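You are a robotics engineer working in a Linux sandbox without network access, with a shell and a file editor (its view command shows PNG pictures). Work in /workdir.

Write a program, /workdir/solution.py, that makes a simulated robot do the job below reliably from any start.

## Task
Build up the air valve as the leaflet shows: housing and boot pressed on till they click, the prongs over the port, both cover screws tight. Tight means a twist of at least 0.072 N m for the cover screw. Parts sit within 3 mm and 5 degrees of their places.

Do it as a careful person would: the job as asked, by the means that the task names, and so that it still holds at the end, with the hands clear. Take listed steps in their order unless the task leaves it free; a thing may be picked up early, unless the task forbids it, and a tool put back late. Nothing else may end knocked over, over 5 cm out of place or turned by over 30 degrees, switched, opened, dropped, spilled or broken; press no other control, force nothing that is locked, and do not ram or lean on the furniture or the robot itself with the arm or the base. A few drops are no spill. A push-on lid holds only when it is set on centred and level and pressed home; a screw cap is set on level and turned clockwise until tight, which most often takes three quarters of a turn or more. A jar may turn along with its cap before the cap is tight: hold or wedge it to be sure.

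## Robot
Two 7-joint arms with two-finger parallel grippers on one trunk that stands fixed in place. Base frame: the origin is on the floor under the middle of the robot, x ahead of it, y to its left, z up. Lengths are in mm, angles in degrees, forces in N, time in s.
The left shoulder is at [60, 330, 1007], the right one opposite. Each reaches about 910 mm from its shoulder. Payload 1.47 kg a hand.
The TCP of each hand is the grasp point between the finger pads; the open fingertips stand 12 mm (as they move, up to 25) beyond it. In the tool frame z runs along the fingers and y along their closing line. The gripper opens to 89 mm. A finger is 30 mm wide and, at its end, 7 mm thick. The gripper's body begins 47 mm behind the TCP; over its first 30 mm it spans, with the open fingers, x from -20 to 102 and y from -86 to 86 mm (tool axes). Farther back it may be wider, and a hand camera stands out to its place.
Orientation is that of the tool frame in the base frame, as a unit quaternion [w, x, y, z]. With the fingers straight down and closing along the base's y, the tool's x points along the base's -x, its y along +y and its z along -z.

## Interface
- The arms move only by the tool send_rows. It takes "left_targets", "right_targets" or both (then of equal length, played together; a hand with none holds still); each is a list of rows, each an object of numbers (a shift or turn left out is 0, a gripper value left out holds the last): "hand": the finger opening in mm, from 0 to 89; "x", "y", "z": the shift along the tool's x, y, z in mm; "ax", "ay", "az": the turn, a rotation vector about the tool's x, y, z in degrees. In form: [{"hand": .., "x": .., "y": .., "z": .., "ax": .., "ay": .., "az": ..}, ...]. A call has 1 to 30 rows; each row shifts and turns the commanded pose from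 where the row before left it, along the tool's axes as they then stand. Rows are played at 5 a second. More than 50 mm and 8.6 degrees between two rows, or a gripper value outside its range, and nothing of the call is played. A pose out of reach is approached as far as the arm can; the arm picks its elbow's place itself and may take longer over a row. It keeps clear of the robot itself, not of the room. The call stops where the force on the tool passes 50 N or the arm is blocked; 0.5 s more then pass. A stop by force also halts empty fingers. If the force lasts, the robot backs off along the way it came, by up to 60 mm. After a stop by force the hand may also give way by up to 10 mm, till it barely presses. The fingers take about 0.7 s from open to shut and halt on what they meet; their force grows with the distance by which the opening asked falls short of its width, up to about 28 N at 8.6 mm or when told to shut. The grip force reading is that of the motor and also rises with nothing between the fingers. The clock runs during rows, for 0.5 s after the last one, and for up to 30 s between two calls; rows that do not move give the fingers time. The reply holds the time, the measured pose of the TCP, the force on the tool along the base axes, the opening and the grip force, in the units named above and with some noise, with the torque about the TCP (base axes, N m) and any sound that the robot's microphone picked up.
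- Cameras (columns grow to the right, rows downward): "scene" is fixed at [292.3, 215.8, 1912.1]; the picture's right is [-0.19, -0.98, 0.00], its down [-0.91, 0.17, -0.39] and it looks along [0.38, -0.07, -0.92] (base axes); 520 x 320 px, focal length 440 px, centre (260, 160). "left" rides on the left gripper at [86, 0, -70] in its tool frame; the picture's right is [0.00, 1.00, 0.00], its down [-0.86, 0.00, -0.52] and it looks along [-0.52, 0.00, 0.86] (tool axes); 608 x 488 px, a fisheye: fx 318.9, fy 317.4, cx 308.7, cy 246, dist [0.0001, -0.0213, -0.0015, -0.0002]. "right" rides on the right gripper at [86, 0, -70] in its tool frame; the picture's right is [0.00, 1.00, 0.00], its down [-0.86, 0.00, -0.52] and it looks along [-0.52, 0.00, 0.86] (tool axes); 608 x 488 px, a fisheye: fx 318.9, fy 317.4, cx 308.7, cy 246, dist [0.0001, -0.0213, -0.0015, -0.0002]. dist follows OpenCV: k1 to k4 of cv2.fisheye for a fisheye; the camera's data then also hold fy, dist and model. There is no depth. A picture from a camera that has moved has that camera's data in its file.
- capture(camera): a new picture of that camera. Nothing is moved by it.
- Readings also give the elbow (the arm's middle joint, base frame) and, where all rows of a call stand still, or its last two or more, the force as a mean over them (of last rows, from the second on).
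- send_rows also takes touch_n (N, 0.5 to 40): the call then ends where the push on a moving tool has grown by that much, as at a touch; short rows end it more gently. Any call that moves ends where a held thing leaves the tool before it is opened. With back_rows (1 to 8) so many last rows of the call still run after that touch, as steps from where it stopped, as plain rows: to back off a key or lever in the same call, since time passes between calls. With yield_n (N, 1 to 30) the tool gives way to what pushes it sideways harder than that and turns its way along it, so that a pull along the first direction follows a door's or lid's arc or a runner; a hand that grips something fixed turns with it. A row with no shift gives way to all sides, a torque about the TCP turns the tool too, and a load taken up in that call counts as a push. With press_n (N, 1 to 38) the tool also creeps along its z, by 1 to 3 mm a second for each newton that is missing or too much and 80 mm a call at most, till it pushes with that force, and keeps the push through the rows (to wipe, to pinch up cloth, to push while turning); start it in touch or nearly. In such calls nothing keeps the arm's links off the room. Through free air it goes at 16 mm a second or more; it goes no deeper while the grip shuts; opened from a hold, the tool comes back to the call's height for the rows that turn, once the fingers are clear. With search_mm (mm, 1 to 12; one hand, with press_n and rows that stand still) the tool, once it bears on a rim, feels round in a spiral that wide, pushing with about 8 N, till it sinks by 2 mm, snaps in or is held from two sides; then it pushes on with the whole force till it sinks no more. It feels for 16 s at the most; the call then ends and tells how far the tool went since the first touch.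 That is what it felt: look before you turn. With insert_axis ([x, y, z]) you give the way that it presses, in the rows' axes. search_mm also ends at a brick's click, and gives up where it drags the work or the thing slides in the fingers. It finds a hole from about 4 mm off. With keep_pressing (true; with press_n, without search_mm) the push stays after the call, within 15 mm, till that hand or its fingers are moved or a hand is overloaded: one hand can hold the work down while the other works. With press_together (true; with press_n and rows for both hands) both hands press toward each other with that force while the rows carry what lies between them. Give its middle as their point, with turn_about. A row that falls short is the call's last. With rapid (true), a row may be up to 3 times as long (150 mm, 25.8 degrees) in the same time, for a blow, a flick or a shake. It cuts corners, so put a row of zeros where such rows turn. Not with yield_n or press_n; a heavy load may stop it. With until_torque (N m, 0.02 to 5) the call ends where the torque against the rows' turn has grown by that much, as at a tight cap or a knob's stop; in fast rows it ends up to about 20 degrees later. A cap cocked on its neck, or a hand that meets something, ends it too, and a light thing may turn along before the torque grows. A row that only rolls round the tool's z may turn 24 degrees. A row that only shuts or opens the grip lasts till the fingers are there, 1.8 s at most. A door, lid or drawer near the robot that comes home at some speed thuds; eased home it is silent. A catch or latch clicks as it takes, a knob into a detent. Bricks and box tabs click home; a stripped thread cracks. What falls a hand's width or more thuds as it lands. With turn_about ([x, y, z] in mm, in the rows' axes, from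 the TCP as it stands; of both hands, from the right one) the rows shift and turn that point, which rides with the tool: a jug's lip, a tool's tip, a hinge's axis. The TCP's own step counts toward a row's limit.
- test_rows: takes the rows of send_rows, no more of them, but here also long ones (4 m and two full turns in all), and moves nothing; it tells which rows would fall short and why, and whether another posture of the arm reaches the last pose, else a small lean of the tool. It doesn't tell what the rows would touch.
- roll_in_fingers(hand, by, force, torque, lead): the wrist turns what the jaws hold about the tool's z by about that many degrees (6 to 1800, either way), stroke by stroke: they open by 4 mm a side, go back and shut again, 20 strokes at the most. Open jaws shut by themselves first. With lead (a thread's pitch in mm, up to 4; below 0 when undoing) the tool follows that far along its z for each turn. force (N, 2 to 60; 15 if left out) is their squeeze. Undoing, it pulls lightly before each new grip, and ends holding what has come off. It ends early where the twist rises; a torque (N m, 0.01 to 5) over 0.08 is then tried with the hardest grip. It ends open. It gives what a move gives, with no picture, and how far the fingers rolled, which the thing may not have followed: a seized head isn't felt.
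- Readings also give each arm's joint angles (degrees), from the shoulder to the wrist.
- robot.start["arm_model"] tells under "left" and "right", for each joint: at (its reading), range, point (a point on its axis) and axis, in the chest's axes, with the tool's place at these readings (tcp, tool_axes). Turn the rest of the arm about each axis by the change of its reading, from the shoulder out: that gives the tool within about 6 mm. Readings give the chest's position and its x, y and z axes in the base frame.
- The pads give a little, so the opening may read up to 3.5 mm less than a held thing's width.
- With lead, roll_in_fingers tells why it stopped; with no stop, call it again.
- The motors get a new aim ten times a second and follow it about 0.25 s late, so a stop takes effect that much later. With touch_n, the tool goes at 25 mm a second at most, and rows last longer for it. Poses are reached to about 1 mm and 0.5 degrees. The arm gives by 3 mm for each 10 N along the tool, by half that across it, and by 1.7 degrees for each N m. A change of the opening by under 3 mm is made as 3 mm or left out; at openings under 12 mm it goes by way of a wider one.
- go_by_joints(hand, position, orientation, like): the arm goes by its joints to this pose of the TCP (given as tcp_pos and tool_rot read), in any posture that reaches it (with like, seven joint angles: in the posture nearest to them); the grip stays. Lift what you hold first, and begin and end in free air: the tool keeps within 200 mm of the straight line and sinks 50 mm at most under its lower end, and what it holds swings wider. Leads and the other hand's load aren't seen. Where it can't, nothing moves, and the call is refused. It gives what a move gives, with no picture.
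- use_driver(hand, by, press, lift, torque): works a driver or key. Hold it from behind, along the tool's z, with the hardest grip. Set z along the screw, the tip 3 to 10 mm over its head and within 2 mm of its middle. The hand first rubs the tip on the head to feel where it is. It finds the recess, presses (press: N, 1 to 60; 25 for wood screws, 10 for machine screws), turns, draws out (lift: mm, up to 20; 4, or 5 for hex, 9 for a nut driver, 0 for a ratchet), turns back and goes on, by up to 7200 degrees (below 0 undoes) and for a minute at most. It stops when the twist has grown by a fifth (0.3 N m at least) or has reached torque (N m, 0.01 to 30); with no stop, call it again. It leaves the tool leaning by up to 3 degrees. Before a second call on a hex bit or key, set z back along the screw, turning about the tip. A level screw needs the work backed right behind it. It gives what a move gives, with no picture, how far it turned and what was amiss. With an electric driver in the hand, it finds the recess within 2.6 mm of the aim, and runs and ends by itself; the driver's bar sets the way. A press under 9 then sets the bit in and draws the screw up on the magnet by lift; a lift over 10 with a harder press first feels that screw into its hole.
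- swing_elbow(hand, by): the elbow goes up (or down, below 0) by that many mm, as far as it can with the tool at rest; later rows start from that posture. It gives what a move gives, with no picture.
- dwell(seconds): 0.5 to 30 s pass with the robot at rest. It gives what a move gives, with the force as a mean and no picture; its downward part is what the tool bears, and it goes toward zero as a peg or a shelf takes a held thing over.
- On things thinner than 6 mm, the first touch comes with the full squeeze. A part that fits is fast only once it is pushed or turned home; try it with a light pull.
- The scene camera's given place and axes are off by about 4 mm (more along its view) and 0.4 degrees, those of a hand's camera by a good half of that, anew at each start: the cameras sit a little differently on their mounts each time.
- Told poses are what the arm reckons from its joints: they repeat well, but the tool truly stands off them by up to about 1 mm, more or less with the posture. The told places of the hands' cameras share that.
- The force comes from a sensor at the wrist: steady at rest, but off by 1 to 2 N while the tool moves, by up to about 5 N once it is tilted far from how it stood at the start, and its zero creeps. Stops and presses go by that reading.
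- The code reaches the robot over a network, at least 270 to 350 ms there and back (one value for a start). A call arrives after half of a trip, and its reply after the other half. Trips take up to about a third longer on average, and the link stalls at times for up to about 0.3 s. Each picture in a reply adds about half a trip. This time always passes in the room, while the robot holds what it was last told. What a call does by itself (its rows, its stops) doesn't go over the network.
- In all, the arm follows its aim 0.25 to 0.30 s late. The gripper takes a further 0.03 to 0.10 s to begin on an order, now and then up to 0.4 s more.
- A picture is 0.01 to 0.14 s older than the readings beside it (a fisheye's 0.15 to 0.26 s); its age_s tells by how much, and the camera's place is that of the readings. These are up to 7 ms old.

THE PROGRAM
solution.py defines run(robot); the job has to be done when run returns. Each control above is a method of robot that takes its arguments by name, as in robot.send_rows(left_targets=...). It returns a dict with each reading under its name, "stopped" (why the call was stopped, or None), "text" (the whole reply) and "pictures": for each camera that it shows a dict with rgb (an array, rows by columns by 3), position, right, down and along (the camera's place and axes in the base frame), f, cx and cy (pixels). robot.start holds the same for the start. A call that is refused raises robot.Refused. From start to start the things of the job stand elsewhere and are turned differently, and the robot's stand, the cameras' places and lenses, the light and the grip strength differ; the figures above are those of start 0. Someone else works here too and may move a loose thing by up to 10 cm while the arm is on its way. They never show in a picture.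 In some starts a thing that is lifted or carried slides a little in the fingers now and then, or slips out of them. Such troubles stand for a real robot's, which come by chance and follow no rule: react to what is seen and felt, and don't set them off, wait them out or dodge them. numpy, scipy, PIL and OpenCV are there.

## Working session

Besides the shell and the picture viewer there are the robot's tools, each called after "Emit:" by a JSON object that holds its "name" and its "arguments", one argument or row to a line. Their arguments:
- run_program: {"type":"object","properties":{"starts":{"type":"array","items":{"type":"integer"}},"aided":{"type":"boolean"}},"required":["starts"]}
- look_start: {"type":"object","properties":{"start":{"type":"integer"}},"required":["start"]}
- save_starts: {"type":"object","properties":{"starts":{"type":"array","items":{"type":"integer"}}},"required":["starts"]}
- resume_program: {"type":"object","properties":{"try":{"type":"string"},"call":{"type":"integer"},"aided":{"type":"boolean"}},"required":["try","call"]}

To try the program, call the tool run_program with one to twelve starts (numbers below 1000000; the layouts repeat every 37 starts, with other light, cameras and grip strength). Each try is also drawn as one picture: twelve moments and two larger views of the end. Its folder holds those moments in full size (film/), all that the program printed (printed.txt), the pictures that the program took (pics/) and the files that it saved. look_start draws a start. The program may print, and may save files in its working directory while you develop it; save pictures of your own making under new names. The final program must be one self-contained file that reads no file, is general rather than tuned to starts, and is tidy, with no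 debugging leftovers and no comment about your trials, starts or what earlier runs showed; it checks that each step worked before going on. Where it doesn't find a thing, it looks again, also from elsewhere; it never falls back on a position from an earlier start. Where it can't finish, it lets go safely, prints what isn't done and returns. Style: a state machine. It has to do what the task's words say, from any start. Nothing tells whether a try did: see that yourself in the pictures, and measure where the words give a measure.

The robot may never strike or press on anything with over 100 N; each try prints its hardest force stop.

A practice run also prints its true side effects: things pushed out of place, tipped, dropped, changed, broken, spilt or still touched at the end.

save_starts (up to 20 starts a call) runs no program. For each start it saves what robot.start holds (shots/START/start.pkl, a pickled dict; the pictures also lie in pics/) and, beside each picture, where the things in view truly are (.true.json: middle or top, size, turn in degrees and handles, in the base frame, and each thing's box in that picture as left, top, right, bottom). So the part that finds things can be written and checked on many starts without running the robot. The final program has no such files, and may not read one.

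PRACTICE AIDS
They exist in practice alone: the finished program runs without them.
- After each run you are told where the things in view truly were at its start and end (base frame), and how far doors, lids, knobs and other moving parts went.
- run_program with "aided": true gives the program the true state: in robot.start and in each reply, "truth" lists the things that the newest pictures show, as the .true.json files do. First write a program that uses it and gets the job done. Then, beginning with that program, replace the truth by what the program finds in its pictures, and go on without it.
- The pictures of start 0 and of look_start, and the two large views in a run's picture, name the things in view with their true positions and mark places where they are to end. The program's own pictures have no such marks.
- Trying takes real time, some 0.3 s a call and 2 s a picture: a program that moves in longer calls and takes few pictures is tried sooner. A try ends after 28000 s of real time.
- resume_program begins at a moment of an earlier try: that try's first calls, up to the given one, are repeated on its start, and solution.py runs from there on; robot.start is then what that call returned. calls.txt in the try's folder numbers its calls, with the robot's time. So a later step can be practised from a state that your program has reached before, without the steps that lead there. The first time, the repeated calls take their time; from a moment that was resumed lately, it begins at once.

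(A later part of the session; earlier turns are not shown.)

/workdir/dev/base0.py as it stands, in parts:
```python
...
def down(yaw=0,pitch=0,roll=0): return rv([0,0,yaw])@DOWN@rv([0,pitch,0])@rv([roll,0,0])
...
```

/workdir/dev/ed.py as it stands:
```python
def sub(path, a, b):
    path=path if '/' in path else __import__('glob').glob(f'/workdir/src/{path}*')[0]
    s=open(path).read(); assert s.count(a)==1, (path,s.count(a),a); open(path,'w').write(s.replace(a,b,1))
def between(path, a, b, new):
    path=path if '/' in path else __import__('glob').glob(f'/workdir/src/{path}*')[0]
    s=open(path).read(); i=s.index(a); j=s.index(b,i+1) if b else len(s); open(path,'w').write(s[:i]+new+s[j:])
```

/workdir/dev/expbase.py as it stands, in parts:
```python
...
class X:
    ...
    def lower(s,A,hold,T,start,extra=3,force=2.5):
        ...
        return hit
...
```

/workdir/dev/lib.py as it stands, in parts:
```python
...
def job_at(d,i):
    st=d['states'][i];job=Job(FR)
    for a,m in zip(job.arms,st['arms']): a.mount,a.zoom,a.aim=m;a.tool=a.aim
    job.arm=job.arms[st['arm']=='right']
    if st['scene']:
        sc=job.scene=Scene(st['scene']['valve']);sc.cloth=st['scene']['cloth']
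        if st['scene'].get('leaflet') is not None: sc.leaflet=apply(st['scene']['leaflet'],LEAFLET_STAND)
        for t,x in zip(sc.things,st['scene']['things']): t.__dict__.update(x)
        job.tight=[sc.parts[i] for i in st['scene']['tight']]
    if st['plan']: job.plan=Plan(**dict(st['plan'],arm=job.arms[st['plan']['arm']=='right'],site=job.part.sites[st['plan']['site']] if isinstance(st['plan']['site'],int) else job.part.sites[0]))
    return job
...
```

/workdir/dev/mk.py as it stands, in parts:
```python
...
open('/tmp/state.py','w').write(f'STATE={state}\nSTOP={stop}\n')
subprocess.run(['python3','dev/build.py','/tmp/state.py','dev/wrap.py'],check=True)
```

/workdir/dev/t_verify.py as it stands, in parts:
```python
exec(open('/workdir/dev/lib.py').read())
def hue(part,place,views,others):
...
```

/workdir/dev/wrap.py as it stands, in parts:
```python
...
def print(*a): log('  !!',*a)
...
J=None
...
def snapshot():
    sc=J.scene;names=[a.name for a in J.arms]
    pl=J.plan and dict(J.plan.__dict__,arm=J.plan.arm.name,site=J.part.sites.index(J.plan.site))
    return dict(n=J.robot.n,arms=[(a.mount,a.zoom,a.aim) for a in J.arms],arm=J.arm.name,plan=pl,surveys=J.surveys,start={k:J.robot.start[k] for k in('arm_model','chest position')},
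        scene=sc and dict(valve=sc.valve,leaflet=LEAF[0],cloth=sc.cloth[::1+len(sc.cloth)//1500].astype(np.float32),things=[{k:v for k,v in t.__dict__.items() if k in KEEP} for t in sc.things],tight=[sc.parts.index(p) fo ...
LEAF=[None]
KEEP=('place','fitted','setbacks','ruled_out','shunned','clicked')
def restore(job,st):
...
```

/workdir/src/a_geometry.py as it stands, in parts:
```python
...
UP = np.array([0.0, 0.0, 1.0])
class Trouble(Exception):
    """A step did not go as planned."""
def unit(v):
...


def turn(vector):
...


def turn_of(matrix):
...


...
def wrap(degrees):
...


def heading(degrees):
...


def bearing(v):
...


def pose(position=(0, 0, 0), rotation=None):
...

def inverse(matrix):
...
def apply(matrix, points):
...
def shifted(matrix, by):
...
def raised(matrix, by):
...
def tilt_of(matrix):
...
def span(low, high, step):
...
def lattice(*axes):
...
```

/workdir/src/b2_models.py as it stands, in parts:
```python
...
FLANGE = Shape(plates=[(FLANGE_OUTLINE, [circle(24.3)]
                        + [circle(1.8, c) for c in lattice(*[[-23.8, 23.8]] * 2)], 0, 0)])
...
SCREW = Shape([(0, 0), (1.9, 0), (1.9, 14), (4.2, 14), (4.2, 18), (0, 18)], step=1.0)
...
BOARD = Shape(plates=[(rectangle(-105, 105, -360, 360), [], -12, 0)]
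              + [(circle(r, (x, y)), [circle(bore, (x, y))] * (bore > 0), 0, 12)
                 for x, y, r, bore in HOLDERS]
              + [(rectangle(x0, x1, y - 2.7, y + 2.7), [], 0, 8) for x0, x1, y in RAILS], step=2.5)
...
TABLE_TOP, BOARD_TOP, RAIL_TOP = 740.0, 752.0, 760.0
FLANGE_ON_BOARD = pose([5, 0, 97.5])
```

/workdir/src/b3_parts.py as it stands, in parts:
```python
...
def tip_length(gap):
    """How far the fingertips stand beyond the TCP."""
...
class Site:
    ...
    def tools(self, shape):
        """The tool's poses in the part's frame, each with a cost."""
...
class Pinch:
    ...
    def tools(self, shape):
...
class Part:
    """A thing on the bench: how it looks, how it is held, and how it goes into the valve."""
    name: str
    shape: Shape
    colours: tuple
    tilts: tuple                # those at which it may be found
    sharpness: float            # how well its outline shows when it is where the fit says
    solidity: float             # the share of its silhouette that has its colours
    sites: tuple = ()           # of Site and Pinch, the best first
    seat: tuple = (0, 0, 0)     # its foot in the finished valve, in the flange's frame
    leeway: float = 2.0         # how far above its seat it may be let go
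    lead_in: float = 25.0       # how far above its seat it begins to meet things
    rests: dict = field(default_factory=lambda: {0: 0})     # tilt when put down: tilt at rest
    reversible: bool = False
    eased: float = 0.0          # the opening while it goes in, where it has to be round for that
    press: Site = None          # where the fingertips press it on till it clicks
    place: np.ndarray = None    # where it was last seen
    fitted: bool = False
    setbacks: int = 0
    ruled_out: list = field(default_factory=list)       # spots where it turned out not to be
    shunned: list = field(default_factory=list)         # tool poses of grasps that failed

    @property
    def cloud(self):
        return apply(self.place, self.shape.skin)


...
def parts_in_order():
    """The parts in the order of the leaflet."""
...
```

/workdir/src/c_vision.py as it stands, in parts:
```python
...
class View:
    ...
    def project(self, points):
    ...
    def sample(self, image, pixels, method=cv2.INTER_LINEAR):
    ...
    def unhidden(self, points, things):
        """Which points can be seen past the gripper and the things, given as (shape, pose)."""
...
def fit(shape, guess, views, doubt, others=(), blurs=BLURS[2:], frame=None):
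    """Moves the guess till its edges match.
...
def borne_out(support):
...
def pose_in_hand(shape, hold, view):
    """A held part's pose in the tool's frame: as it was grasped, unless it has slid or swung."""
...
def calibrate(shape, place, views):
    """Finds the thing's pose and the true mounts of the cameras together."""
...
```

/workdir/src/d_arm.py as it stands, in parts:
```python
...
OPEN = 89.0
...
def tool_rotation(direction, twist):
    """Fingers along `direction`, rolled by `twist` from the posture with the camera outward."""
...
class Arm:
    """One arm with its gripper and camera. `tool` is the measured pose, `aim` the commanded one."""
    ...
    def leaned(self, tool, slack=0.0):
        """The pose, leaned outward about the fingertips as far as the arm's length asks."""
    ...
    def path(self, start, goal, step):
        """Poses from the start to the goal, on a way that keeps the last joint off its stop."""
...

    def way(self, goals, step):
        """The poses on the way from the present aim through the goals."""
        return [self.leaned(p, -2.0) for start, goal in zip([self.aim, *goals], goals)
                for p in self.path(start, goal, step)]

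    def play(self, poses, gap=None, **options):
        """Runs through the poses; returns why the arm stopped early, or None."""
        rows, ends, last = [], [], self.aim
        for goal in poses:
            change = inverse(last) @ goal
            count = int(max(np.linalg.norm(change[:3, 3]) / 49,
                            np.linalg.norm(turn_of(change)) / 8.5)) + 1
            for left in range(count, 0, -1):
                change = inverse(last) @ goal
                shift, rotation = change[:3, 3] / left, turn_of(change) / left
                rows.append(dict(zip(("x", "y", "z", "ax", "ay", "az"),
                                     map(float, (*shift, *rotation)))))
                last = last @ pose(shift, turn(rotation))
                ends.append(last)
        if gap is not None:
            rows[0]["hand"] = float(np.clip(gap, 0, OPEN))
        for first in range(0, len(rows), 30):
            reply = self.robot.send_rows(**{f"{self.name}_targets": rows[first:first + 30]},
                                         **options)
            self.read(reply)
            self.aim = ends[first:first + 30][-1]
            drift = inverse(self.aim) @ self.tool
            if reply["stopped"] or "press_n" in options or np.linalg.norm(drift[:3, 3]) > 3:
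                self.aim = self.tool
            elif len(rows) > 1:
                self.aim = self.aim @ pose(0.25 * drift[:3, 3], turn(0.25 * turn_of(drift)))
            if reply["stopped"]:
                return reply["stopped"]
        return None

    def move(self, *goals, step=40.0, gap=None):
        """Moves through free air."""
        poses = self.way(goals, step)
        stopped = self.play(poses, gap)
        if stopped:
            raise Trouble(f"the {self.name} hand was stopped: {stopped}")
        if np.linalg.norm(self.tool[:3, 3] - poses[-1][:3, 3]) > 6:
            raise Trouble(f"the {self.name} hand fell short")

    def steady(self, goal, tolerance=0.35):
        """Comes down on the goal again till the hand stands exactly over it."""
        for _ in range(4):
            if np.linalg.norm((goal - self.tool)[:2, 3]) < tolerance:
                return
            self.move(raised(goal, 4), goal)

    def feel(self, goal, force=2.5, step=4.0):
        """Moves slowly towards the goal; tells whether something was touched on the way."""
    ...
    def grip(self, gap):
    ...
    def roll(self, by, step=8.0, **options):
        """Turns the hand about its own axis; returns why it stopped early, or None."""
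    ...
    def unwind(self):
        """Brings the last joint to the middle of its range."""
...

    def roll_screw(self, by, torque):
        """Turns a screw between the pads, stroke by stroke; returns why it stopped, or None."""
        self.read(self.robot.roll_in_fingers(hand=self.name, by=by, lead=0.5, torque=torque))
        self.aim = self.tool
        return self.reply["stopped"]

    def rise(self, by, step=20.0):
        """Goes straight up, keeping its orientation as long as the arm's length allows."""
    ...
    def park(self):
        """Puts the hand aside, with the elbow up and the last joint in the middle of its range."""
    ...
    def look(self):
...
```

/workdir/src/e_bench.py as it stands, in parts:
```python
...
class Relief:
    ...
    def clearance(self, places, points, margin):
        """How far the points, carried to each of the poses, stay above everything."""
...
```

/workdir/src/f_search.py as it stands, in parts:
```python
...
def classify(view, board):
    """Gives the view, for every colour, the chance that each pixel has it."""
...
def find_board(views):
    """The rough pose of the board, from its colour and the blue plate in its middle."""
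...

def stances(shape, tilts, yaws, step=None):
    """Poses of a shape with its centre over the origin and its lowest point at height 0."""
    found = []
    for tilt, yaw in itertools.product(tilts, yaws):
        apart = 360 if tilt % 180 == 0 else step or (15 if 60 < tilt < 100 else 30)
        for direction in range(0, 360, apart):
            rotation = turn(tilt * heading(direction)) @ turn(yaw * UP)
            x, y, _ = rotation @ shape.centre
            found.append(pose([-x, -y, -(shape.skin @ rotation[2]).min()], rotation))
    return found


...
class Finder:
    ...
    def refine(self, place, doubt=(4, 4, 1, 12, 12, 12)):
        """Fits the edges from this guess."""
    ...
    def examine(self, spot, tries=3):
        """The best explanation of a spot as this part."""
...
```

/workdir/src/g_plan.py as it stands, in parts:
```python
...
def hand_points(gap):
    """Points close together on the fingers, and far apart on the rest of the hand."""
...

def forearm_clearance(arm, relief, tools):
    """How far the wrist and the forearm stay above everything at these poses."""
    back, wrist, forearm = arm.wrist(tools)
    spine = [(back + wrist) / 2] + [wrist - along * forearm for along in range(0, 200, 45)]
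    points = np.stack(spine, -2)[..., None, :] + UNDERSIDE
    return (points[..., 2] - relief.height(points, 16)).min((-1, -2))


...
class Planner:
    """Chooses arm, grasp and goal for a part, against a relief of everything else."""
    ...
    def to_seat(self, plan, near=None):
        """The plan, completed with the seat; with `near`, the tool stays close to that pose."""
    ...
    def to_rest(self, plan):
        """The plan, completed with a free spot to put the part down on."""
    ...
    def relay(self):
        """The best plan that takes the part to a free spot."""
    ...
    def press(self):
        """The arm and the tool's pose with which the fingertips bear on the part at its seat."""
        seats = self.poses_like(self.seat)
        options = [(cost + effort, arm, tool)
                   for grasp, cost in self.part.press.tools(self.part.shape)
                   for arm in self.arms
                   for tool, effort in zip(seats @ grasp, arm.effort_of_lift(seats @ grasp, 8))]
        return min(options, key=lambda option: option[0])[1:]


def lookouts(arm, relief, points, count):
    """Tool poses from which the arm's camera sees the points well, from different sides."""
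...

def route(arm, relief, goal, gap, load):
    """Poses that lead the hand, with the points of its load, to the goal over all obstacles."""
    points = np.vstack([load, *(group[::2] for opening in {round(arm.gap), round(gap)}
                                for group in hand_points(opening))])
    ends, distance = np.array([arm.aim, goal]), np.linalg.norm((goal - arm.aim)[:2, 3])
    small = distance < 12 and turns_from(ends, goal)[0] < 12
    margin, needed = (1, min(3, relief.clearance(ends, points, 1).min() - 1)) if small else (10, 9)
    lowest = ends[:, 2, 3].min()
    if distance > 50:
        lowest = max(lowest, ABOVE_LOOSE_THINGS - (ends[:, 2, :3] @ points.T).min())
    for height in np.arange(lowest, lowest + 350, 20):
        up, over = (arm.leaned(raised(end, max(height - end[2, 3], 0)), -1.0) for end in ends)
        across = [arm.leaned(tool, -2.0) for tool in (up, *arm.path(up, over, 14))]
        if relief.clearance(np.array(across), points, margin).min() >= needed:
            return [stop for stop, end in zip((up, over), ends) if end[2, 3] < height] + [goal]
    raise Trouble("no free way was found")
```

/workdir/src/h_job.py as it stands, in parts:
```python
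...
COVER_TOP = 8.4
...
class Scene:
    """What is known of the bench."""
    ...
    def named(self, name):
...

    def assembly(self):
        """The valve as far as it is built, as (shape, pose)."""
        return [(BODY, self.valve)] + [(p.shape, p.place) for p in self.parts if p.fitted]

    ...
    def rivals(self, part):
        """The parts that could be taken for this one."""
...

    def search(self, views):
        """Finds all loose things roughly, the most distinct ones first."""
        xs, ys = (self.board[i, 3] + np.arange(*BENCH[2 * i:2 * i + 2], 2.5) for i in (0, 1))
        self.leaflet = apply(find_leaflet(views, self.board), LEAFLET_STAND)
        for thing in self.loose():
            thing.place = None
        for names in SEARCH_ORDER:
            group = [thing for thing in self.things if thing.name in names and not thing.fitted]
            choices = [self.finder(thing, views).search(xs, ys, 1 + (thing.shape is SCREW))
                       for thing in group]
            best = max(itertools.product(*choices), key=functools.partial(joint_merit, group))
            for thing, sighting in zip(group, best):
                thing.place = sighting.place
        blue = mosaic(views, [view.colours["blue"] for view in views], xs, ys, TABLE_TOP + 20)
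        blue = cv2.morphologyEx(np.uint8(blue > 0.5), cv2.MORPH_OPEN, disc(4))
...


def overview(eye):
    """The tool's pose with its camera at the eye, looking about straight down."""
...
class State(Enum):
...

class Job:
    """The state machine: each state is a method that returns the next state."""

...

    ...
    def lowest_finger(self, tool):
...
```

```bash
cd /workdir && python3 - <<'E'
import sys; sys.path.insert(0,'dev')
from ed import *
# ---------------- arm
between('d_','    def play(self, poses','        for first in range(0, len(rows), 30)','''    def play(self, poses, gap=None, gap_at=0, **options):
        """Runs through the poses; returns why the arm stopped early, or None."""
        rows, ends, last = [], [], self.aim
        for index, goal in enumerate(poses):
            change = inverse(last) @ goal
            count = int(max(np.linalg.norm(change[:3, 3]) / 49,
                            np.linalg.norm(turn_of(change)) / 8.5)) + 1
            for left in range(count, 0, -1):
                change = inverse(last) @ goal
                shift, rotation = change[:3, 3] / left, turn_of(change) / left
                rows.append(dict(zip(("x", "y", "z", "ax", "ay", "az"),
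                                     map(float, (*shift, *rotation)))))
                last = last @ pose(shift, turn(rotation))
                ends.append(last)
                if gap is not None and index == gap_at and left == count:
                    rows[-1]["hand"] = float(np.clip(gap, 0, OPEN))
''')
between('d_','    def way(self, goals, step):','    def play(','')
between('d_','    def move(self','    def steady','''    def move(self, *goals, gap=None):
        """Moves through free air; the fingers take the opening on the way to the second goal."""
        legs = [[self.leaned(tool, -2.0) for tool in self.path(start, goal, 40)]
                for start, goal in zip([self.aim, *goals], goals)]
        poses = [tool for leg in legs for tool in (*leg, leg[-1])][:-1]
        stopped = self.play(poses, gap, len(legs[0]) if len(legs) > 1 else 0)
        if stopped:
            raise Trouble(f"the {self.name} hand was stopped: {stopped}")
        if np.linalg.norm(self.tool[:3, 3] - poses[-1][:3, 3]) > 6:
            raise Trouble(f"the {self.name} hand fell short")

''')
sub('d_','''    def roll_screw(self, by, torque):''','''    def roll_screw(self, by, torque):''')
sub('d_',"lead=0.5, torque","lead=0.2, torque")
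sub('g_','''def route(arm, relief, goal, gap, load):
    """Poses that lead the hand, with the points of its load, to the goal over all obstacles."""''','''def route(arm, relief, goal, gap, load):
    """Poses over the hand and over the goal between which it and its load clear everything."""''')
sub('g_',"            return [stop for stop, end in zip((up, over), ends) if end[2, 3] < height] + [goal]","            return up, over")
sub('b3','''    fitted: bool = False
''','''    fitted: bool = False
    fast: bool = False          # heard to click, or felt to be tight
    presses: int = 0
''')
sub('dev/wrap.py',"KEEP=('place','fitted','setbacks','ruled_out','shunned','clicked')","KEEP=('place','fitted','setbacks','ruled_out','shunned','fast','presses')")
sub('dev/wrap.py',",tight=[sc.parts.index(p) for p in J.tight]))",",part=J.part and sc.parts.index(J.part)))")
sub('dev/wrap.py',"        job.tight=[sc.parts[i] for i in st['scene']['tight']]\n","        job.part=sc.parts[st['scene']['part']] if st['scene'].get('part') is not None else sc.due()\n")
sub('dev/lib.py',"        job.tight=[sc.parts[i] for i in st['scene']['tight']]\n","        job.part=sc.parts[st['scene']['part']] if st['scene'].get('part') is not None else sc.due()\n")

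# ---------------- scene
sub('h_','''    def assembly(self):''','''    def due(self):
        """The part whose turn it is. Screws that the growing valve would shut in are moved first."""
        screws = [part for part in self.parts if part.shape is SCREW]
        first = []
        if all(screw.fitted for screw in screws):
            first = [screw for screw in screws if not screw.fast]
        elif not self.named("piston housing").fitted:
            first = [screw for screw in screws if screw.setbacks < 4 and self.behind_valve(screw)]
        return next(iter(first + [part for part in self.parts if not part.fitted]), None)

    def behind_valve(self, part):
        if part.place is None:
            return False
        x, y, _ = apply(inverse(self.valve) @ part.place, part.shape.centre)
        return x > 45 and abs(y) < 75

    def assembly(self):''')
sub('h_','''    def search(self, views):''','''    def on_valve(self, part, views):
        """The pose of a part at or near its seat; None if it is not seen there."""
        def attempt(guess, doubt):
            place, support = fit(part.shape, guess, views, doubt, self.assembly())
            sharpness = borne_out(support) / part.sharpness
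            return sharpness * colour_share(part, place, views, self.assembly()), sharpness, place

        seat = self.seat(part)
        merit, sharpness, place = attempt(seat, (2, 2, 2, 3, 3, 3))
        if sharpness < 0.8 or merit < 0.4:
            guesses = [seat @ pose(height * UP, stance) for height in span(0, part.lead_in - 4, 7)
                       for stance in stances(part.shape, (0, 15, 30), [0], 60)]
            merit, _, place = max([(1.25 * merit, sharpness, place)]
                                  + [attempt(guess, (4, 4, 4, 8, 8, 8)) for guess in guesses],
                                  key=lambda found: found[0])
        return place if merit > 0.35 else None

    def is_seated(self, part):
        """Whether the part was seen at its seat; springs have more play than the rest."""
        offset = inverse(self.seat(part)) @ part.place
        play = 1.7 if "spring" in part.name else 1.0
        unpressed = part.leeway if part.press and not part.fast else 0.0
        return (np.linalg.norm(offset[:2, 3]) < 3 * play and tilt_of(offset) < 6.5 * play
                and offset[2, 3] < 2.5 * play + unpressed)

    def search(self, views):''')
sub('f_','''def stances(shape''','''def colour_share(part, place, views, others):
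    """How much of the part's visible surface has its colours."""
    skin, shares = apply(place, part.shape.skin[::3]), [0.0]
    for view in views:
        pixels = view.project(skin[view.unhidden(skin, [(part.shape, place), *others])])
        if len(pixels):
            shares.extend(sum(view.sample(view.colours[name], pixels[None])[0]
                              for name in part.colours))
    return np.mean(shares)


def stances(shape''')
between('h_','class Job:',None,'''class Groping:
    """Where a seat may still be, as the odds of small level offsets from where it was seen."""

    def __init__(self, closing):
        self.offsets = lattice(*[span(-5, 5, 0.25)] * 2, [0])
        lengthwise = unit(np.cross(closing, UP))       # a part's place is less sure along the pads
        spread = np.square(self.offsets @ closing / 0.7) + np.square(self.offsets @ lengthwise / 1.1)
        self.odds, self.deepest = (1 + spread / 4) ** -3, None

    @property
    def best(self):
        return self.offsets[self.odds.argmax()]

    def missed(self, offset, height):
        """Notes a try that stopped too high; if it went deeper than before, the seat is near."""
        distance = np.linalg.norm((self.offsets - offset)[:, :2], axis=1)
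        self.odds *= 1 - 0.97 * np.exp(-0.5 * (distance / 0.75) ** 4)
        if self.deepest is not None and height < self.deepest - 2.5:
            self.odds *= np.exp(-0.5 * (distance / 1.1) ** 2) + 0.01
        self.deepest = min(height, self.deepest or height)


class Job:
    """The state machine: each state is a method that returns the next state."""

    MOST_SETBACKS = 14          # for one part
    TIGHT = 0.08                # N m at the wrist; a little more than the screws need

    def __init__(self, robot):
        self.robot = robot
        self.arms = [Arm(robot, "left"), Arm(robot, "right")]
        self.arm = self.arms[0]     # the one at work; the other stays aside
        self.scene = self.part = None
        self.views = []             # the last close looks at the part
        self.plan = None            # only while the part is held
        self.orientings = self.surveys = 0

    def run(self):
        state = State.ORIENT
        while state is not State.DONE:
            try:
                state = getattr(self, state.name.lower())()
            except (Trouble, self.robot.Refused) as trouble:
                print(f"{state.name}: {trouble}")
                state = State.RECOVER

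    def next_state(self):
        """Takes up the part whose turn it is."""
        if self.scene is None:
            return State.ORIENT if self.orientings < 4 else State.FINISH
        self.part = self.scene.due()
        if self.part is None or self.part.setbacks > self.MOST_SETBACKS:
            return State.FINISH
        if self.part.fitted:
            return State.TIGHTEN
        if self.part.place is None:
            return State.SURVEY
        reach = np.linalg.norm((self.part.place - self.scene.valve)[:2, 3])
        return State.VERIFY if reach < 65 and self.part.place[2, 3] > 800 else State.LOCATE

    # What several states share

    def planner(self):
        return Planner(self.part, self.scene.seat(self.part), self.scene.relief(self.part),
                       self.arms)

    def nearest_arm(self, point):
        return min(self.arms, key=lambda arm: np.linalg.norm(arm.shoulder - point)
                   - 40 * (arm is self.arm))

    def travel(self, arm, goal, gap=None):
        """Takes the arm, with what it holds, to the goal; the other one goes aside first."""
        relief = self.scene.relief(self.part if self.plan else None)
        load = apply(self.plan.hold, self.part.shape.skin[::3]) if self.plan else np.zeros((0, 3))
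        if arm is not self.arm:
            self.travel(self.arm, self.arm.home)
            self.arm = arm
        goal, opening = arm.leaned(goal, -1), gap or arm.gap
        up, over = route(arm, relief, goal, opening, load)
        if relief.clearance(goal, np.vstack(hand_points(round(opening))), 8) > 0:
            arm.move(up, over, goal, gap=gap)
            return
        arm.move(up, over, gap=gap)
        if arm.feel(goal, 6, step=5):
            raise Trouble(f"the {arm.name} hand met something on its way down")

    def inspect(self, arm, cloud):
        """Close views of the top of a cloud of points; more of them after setbacks."""
        top, views = cloud[cloud[:, 2] >= np.percentile(cloud[:, 2], 50)], []
        for tool in lookouts(arm, self.scene.relief(), top[::1 + len(top) // 60],
                             2 + min(self.part.setbacks // 2, 2)):
            self.travel(arm, tool, OPEN)
            views.append(classify(arm.look(), self.scene.board))
        if not views:
            raise Trouble("there is no place to look from")
        return views

    def check_hold(self):
        """Makes sure that the part is in the fingers; returns by how much it has moved there."""
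        plan, shape = self.plan, self.part.shape
        view = self.arm.look() if isinstance(plan.site, Site) else None
        if not plan.holding:
            raise Trouble(f"the {self.part.name} is not in the fingers")
        hold = pose_in_hand(shape, plan.hold, view) if view else plan.hold
        self.plan = replace(plan, hold=hold)
        return np.linalg.norm(apply(hold - plan.hold, shape.skin), axis=1).max()

    def let_go(self):
        """Opens the fingers as far as there is room and lifts them clear of the part."""
        arm, part, relief = self.arm, self.part, self.scene.relief(self.part)
        width = max(arm.gap, self.plan.site.width if isinstance(self.plan.site, Site) else 0)
        roomy = [gap for gap in (width + 9, width + 6)
                 if relief.clearance(arm.tool, hand_points(round(gap))[0], 1) > -1]
        part.place, self.plan = arm.tool @ self.plan.hold, None
        arm.grip(max(*roomy, width + 4, 14))
        arm.rise(10, step=5)
        arm.rise(max(5, part.cloud[:, 2].max() + 12 - lowest_finger(arm.aim, arm.gap)))

    # The states

    def orient(self):
        """Finds the board and the valve body, and calibrates the cameras on the body's flange."""
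        self.orientings += 1
        for arm in [arm for arm in self.arms if not arm.park()]:
            arm.park()
        views = []
        for arm in self.arms:
            arm.mount, arm.zoom = np.eye(4), 1.0
            arm.move(overview([630 - 30 * self.orientings, 180 * arm.side, 1180]), gap=OPEN)
            views.append(classify(arm.look(), pose([620, 30, BOARD_TOP])))
            arm.move(arm.home)
        board = fit(BOARD, find_board(views), views, (8, 8, 0.3, 0.05, 0.05, 2))[0]
        flange, views = pose([*board[:2, 3], BOARD_TOP], board) @ FLANGE_ON_BOARD, []
        for arm in self.arms:
            outward = arm.outward(flange[:3, 3])
            for distance, lean, twist in ((70, 0, -90), (70, 0, 0), (70, 0, 90), (80, 25, 0)):
                along = turn(lean * np.cross(outward, UP)) @ -UP
                arm.move(arm.leaned(pose(flange[:3, 3] - distance * along,
                                         tool_rotation(along, bearing(outward) + twist)), 3))
                views.append(arm.look())
            arm.move(raised(arm.aim, 60), arm.home)
        flange, support = calibrate(FLANGE, flange, views)
        if borne_out(support) < 0.3:
            raise Trouble("the valve body was not found")
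        self.scene = Scene(flange)
        return self.next_state()

    def survey(self):
        """Looks over the whole bench, each time from somewhat other places."""
        shift, views = 30 * min(self.surveys, 1) * heading(140 * self.surveys), []
        self.surveys += 1
        for arm in sorted(self.arms, key=lambda arm: arm is not self.arm):
            for x, y in ((-90, 60), (90, 100), (90, 300), (-90, 300)):
                eye = apply(self.scene.board, [x, y * arm.side, 315]) + shift
                self.travel(arm, arm.leaned(overview(eye), 3), OPEN)
                views.append(classify(arm.look(), self.scene.board))
        self.scene.search(views)
        if self.part.place is None and self.part is self.scene.due():
            print(f"The {self.part.name} was not seen on the bench.")
            self.part.ruled_out.clear()
            self.part.setbacks += 1
            return State.VERIFY
        return self.next_state()

    def locate(self):
        """Looks closely at the part; if it is not where it was, looks round that place."""
        scene, part = self.scene, self.part
        spot = apply(part.place, part.shape.centre)
        self.views = self.inspect(self.nearest_arm(spot), part.cloud)
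        finder = scene.finder(part, self.views)
        sighting = finder.examine(spot, 4)
        for rival in scene.rivals(part):
            other = scene.finder(rival, self.views, [part]).examine(spot)
            if other.convincing and other.merit > sighting.merit + 0.3:
                print(f"What was taken for the {part.name} is the {rival.name}.")
                elsewhere = rival.place is not None and np.linalg.norm(
                    (rival.place - other.place)[:2, 3]) > 25
                part.place, rival.place = rival.place if elsewhere else None, other.place
                break
        else:
            if sighting.convincing:
                part.place = sighting.place
                return State.PICK
            print(f"The {part.name} is not where it was.")
            sighting = finder.search(*(middle + np.arange(-125, 125, 2.5) for middle in spot[:2]))[0]
            part.place = sighting.place if sighting.convincing else None
        if part.setbacks % 2:
            part.ruled_out.append(spot)
        part.setbacks += 1
        return self.next_state()

    def pick(self):
        """Takes the part, after a last look from just above it."""
        part, planner = self.part, self.planner()
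        in_turn = part is next(other for other in self.scene.parts if not other.fitted)
        plan = planner.plan() if in_turn else planner.relay()
        if not plan:
            part.setbacks += 3
            raise Trouble(f"no way was found to take the {part.name}")
        arm, closing = plan.arm, plan.pick[:3, 1]
        if self.views[0].arm is not arm:
            self.views = self.inspect(arm, part.cloud)
        depth = part.cloud[:, 2].max() - lowest_finger(plan.pick, plan.opening)
        back = (depth + 4) * unit(UP - closing * closing[2])
        self.travel(arm, shifted(plan.pick, back + 12 * UP), plan.opening)
        view, doubt = classify(arm.look(), self.scene.board), (2, 2, 0.1, 0.5, 0.5, 2)
        part.shunned.append(plan.pick)
        if self.scene.finder(part, [view]).refine(part.place, doubt).sharpness < 0.45:
            raise Trouble(f"the {part.name} is no longer seen under the hand")
        place = self.scene.finder(part, [*self.views, view]).refine(part.place, doubt).place
        grasp, part.place = place @ inverse(part.place) @ plan.pick, place

        arm.move(shifted(grasp, back))
        arm.steady(shifted(grasp, back), 0.6)
        grasp = self.reach_down(grasp, planner.relief)
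        error = inverse(arm.tool) @ grasp
        error = pose(error[:3, 3] * [1, 0, 1], turn(turn_of(error) * [0, 1, 0]))
        arm.grip(plan.site.ask)
        if not plan.holding:
            arm.grip(plan.opening)
            raise Trouble(f"the fingers did not close well on the {part.name}")
        self.plan = replace(plan, pick=arm.tool, hold=error @ plan.hold)
        arm.rise(8, step=4)
        arm.rise(22)
        swayed = self.check_hold() > 6
        part.shunned.pop()
        return State.AIM if plan.final and not (swayed and part.setbacks < 6) else State.PUT_DOWN

    def reach_down(self, grasp, relief):
        """Lowers the open fingers round the part and returns where they belong.

        Where the fingertips come close to the bench, they take their height from a touch on it.
        """
        arm = self.arm
        room = relief.clearance(grasp, hand_points(round(arm.gap))[0], -1)
        if not arm.feel(raised(grasp, -room - 2.5) if room < 2.5 else grasp, 3, step=2.5):
            return grasp if room >= 2.5 else arm.tool
        excess = (arm.tool - grasp)[2, 3] + (room if room < 2.5 else 0)
        if excess > 2.6:
            raise Trouble(f"the fingers met something on the way to the {self.part.name}")
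        closing_sink = max(tip_length(self.part.sites[0].width) - tip_length(arm.gap), 0)
        arm.rise(max(room if room < 2.5 else 0.7, closing_sink + 0.4))
        return raised(grasp, excess if room < 2.5 else 0)

    def put_down(self):
        """Sets the part on a free spot, or back where it was, to take it anew."""
        plan = self.plan
        if plan.final:
            plan = self.planner().to_rest(plan) or replace(plan, goal=plan.pick @ plan.hold)
        self.plan = replace(plan, final=False)
        self.travel(self.arm, raised(plan.target, 14))
        self.check_hold()
        self.arm.feel(raised(self.plan.target, -4), step=2)
        self.let_go()
        self.part.shunned.clear()
        self.part.setbacks += 1
        return self.next_state()

    def aim(self):
        """Brings the part over its seat, allowing for the way it sits in the fingers."""
        planner, near = self.planner(), self.plan.target
        for _ in range(4):
            plan = planner.to_seat(self.plan, near)
            if not plan:
                break
            self.plan, near = plan, plan.target
            above = self.arm.leaned(raised(plan.target, self.part.lead_in + 4), -1)
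            if np.linalg.norm((above - self.arm.aim)[:3, 3]) < 2:
                return State.SEAT
            self.travel(self.arm, above)
            if self.check_hold() > 6 and self.part.setbacks < 6:
                break
        print(f"The {self.part.name} has shifted in the fingers.")
        return State.PUT_DOWN

    def seat(self):
        """Lowers the part by touch; where it stops too high, tries a little to each side."""
        arm, part, plan = self.arm, self.part, self.plan
        groping, height = Groping(plan.target[:3, 1]), part.lead_in + 1
        if part.eased:
            arm.grip(part.eased)
        for attempt in range(1, 31 if part.shape is SCREW else 19):
            target = shifted(plan.target, groping.best)
            arm.move(raised(target, height))
            arm.steady(raised(target, height))
            arm.feel(raised(target, -2.5), step=2)
            if not plan.holding:
                raise Trouble(f"the {part.name} left the fingers")
            offset = (arm.tool @ plan.hold - plan.goal)[:3, 3]
            if offset[2] < part.leeway:
                self.let_go()
                return State.VERIFY
            groping.missed(offset, offset[2])
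            height = max(min(part.lead_in + 1, offset[2] + 7), offset[2] + 4)
            arm.rise(height - offset[2])
            if attempt % 6 == 0:
                if self.check_hold() > 2.5:
                    part.setbacks += 1
                    return State.AIM
                self.plan = plan
        raise Trouble(f"the {part.name} would not go in")

    def verify(self):
        """Looks whether the part sits where it belongs; one that does not is taken again."""
        scene, part = self.scene, self.part
        part.place = seat = scene.seat(part)
        self.views = self.inspect(self.nearest_arm(seat[:3, 3]) if part.setbacks % 2 else self.arm,
                                  part.cloud)
        part.place = scene.on_valve(part, self.views)
        if part.fast and (part.place is None or not scene.is_seated(part)):
            part.place = seat
        if part.place is None or not scene.is_seated(part):
            print(f"The {part.name} is not on its seat.")
            part.setbacks += 1
            lost = part.place is None or part.setbacks > self.MOST_SETBACKS
            return self.next_state() if lost else State.PICK
        if part.press and not part.fast and part.presses < 3:
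            return State.PRESS
        if not part.shape.round:
            level = pose(part.place[:3, 3], turn(bearing(part.place[:3, 0]) * UP))
            part.place = fit(part.shape, level, self.views, (2, 2, 1, 0.02, 0.02, 3),
                             scene.assembly())[0]
        part.fitted = True
        return self.next_state()

    def press(self):
        """Presses the part on with the fingertips till it clicks."""
        part = self.part
        part.presses += 1
        arm, tool = self.planner().press()
        self.travel(arm, raised(tool, 22), part.press.width)
        arm.move(raised(tool, 14))
        arm.steady(raised(tool, 14))
        arm.feel(raised(tool, -5), 3, step=2)
        part.fast = any(arm.press(force) for force in (20, 27, 34))
        arm.play([raised(arm.aim, 8), raised(arm.aim, 16)])
        arm.aim = arm.tool
        arm.rise(12)
        return State.VERIFY

    def tighten(self):
        """Turns a screw down between the pads and checks its twist with the hardest grip."""
        screw, cover = self.part, self.scene.named("top cover")
        head = np.append(self.scene.seat(screw)[:2, 3], cover.place[2, 3] + COVER_TOP)
        arm = min(self.arms, key=lambda arm: np.linalg.norm(arm.shoulder - head))
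        rotation = tool_rotation(-UP, bearing(arm.outward(head)))
        tool = arm.leaned(pose(head + tip_length(16) * UP, rotation), 0.0)
        self.travel(arm, raised(tool, 25), 16)
        for _ in range(6):
            self.straddle(tool)
            arm.rise(0.8)
            stopped = arm.roll_screw(900, self.TIGHT - 0.002)
            arm.grip(16)
            arm.rise(18)
            arm.unwind()
            if stopped and self.holds_twist(tool):
                screw.fast = True
                return self.next_state()
        screw.setbacks += 3
        raise Trouble("a screw does not get tight")

    def straddle(self, tool):
        """Sets the open fingertips on the cover, round the head of a screw."""
        arm = self.arm
        arm.move(raised(tool, 14))
        arm.steady(raised(tool, 14))
        if not arm.feel(raised(tool, -4), step=2) or arm.tool[2, 3] > tool[2, 3] + 4:
            raise Trouble("the fingers did not reach the cover beside a screw")

    def holds_twist(self, tool):
        """Whether the screw stands the full twist; it then gets what the pads can still give."""
        arm = self.arm
        self.straddle(tool)
        arm.grip(0)
        tight = arm.gap > 5 and "torque" in (arm.roll(40, 2, until_torque=self.TIGHT) or "")
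        if tight:
            arm.roll(30, 2)
        arm.grip(16)
        arm.rise(18)
        arm.unwind()
        return tight

    def recover(self):
        """Gets the hand clear after a trouble; what it still holds is then put down."""
        arm, part = self.arm, self.part
        if part:
            part.setbacks += 1
        if self.plan and not self.plan.holding:
            part.place, self.plan = arm.tool @ self.plan.hold, None
            fall = self.scene.relief(part).clearance(part.place, part.shape.skin, 0)
            part.place = raised(part.place, -fall)
        with contextlib.suppress(Trouble, self.robot.Refused):
            if not self.plan and arm.gap < 14:
                arm.grip(14)
            arm.aim = arm.tool
            arm.rise(40, step=10)
        if self.plan and part.setbacks <= self.MOST_SETBACKS + 2:
            self.plan = replace(self.plan, final=True)
            return State.PUT_DOWN
        return self.next_state()

    def finish(self):
        """Takes the hands clear and tells what, if anything, is not done."""
        with contextlib.suppress(Trouble, self.robot.Refused):
            if self.plan:
                self.arm.feel(raised(self.arm.aim, TABLE_TOP - self.arm.aim[2, 3]))
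                self.let_go()
            if self.scene:
                self.travel(self.arm, self.arm.home, OPEN)
        parts = self.scene.parts if self.scene else parts_in_order()
        undone = [f"fit the {part.name}" for part in parts if not part.fitted]
        undone += [f"{'press home' if part.press else 'tighten'} the {part.name}" for part in parts
                   if (part.press or part.shape is SCREW) and not part.fast]
        print("Not done: " + ", ".join(undone) if undone else "The valve is built up.")
        return State.DONE


def run(robot):
    Job(robot).run()
''')
sub('g_','''def forearm_clearance''','''def lowest_finger(tool, gap):
    return apply(tool, hand_points(round(gap))[0])[:, 2].min()


def forearm_clearance''')
sub('g_','''        options = [(cost + effort, arm, tool)
                   for grasp, cost in self.part.press.tools(self.part.shape)''','''        options = [(cost + effort, arm, tool)
                   for grasp, cost in self.part.press.tools(self.part.shape)''')
E
grep -n "def press" -A9 src/g_plan.py; grep -n "steady" -A7 src/d_arm.py | head -12
```

```text
223:    def press(self):
224-        """The arm and the tool's pose with which the fingertips bear on the part at its seat."""
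225-        seats = self.poses_like(self.seat)
226-        options = [(cost + effort, arm, tool)
227-                   for grasp, cost in self.part.press.tools(self.part.shape)
228-                   for arm in self.arms
229-                   for tool, effort in zip(seats @ grasp, arm.effort_of_lift(seats @ grasp, 8))]
230-        return min(options, key=lambda option: option[0])[1:]
231-
232-
158:    def steady(self, goal, tolerance=0.35):
159-        """Comes down on the goal again till the hand stands exactly over it."""
160-        for _ in range(4):
161-            if np.linalg.norm((goal - self.tool)[:2, 3]) < tolerance:
162-                return
163-            self.move(raised(goal, 4), goal)
164-
165-    def feel(self, goal, force=2.5, step=4.0):
```

```bash
cd /workdir; ls; ls src dev runs | head -150; wc -l src/*
```

```text
dev
pics
runs
shots
solution.py
src
start0
stats.py
v
dev:
base0.py
build.py
checks.py
collect.py
data.py
dims.py
e1.py
ed.py
expbase.py
fits.pkl
layouts.pkl
lg.sh
lib.py
mk.py
mk.sh
par.sh
t_close.py
t_dbg.py
t_hand.py
t_pen.py
t_plan.py
t_plan2.py
t_screw.py
t_search.py
t_search2.py
t_survey.py
t_verify.py
truths.py
vt.py
wrap.py

runs:
002_start1
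004_start3
005_start3
006_start12
006_start35
007_start12
007_start35
008_start12
008_start35
009_start12
010_start12
010_start35
011_start1
011_start16
011_start20
011_start32
011_start4
011_start5
012_start12
012_start33
012_start35
013_start35
014_start35
015_start35
016_start35
017_start35
018_start35
019_start35
020_start35
021_start35
022_start35
023_start1
023_start2
023_start6
023_start7
023_start8
023_start9
024_start35
025_start35
026_start35
027_start35
028_start35
029_start35
030_start35
031_start35
032_start12
032_start13
032_start3
032_start35
033_start0
033_start1
033_start10
033_start11
033_start14
033_start2
033_start4
033_start5
033_start6
033_start7
033_start8
033_start9
034_start15
034_start16
034_start17
034_start18
034_start19
034_start20
034_start21
034_start22
034_start23
034_start24
034_start25
035_start26
035_start27
035_start28
035_start29
035_start30
035_start31
035_start32
035_start33
035_start34
035_start36
036_start6

src:
a_geometry.py
b1_shapes.py
b2_models.py
b3_parts.py
c_vision.py
d_arm.py
e_bench.py
f_search.py
g_plan.py
h_job.py
   108 src/a_geometry.py
   152 src/b1_shapes.py
    71 src/b2_models.py
   148 src/b3_parts.py
   216 src/c_vision.py
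   217 src/d_arm.py
    58 src/e_bench.py
   302 src/f_search.py
   274 src/g_plan.py
   575 src/h_job.py
  2121 total
```

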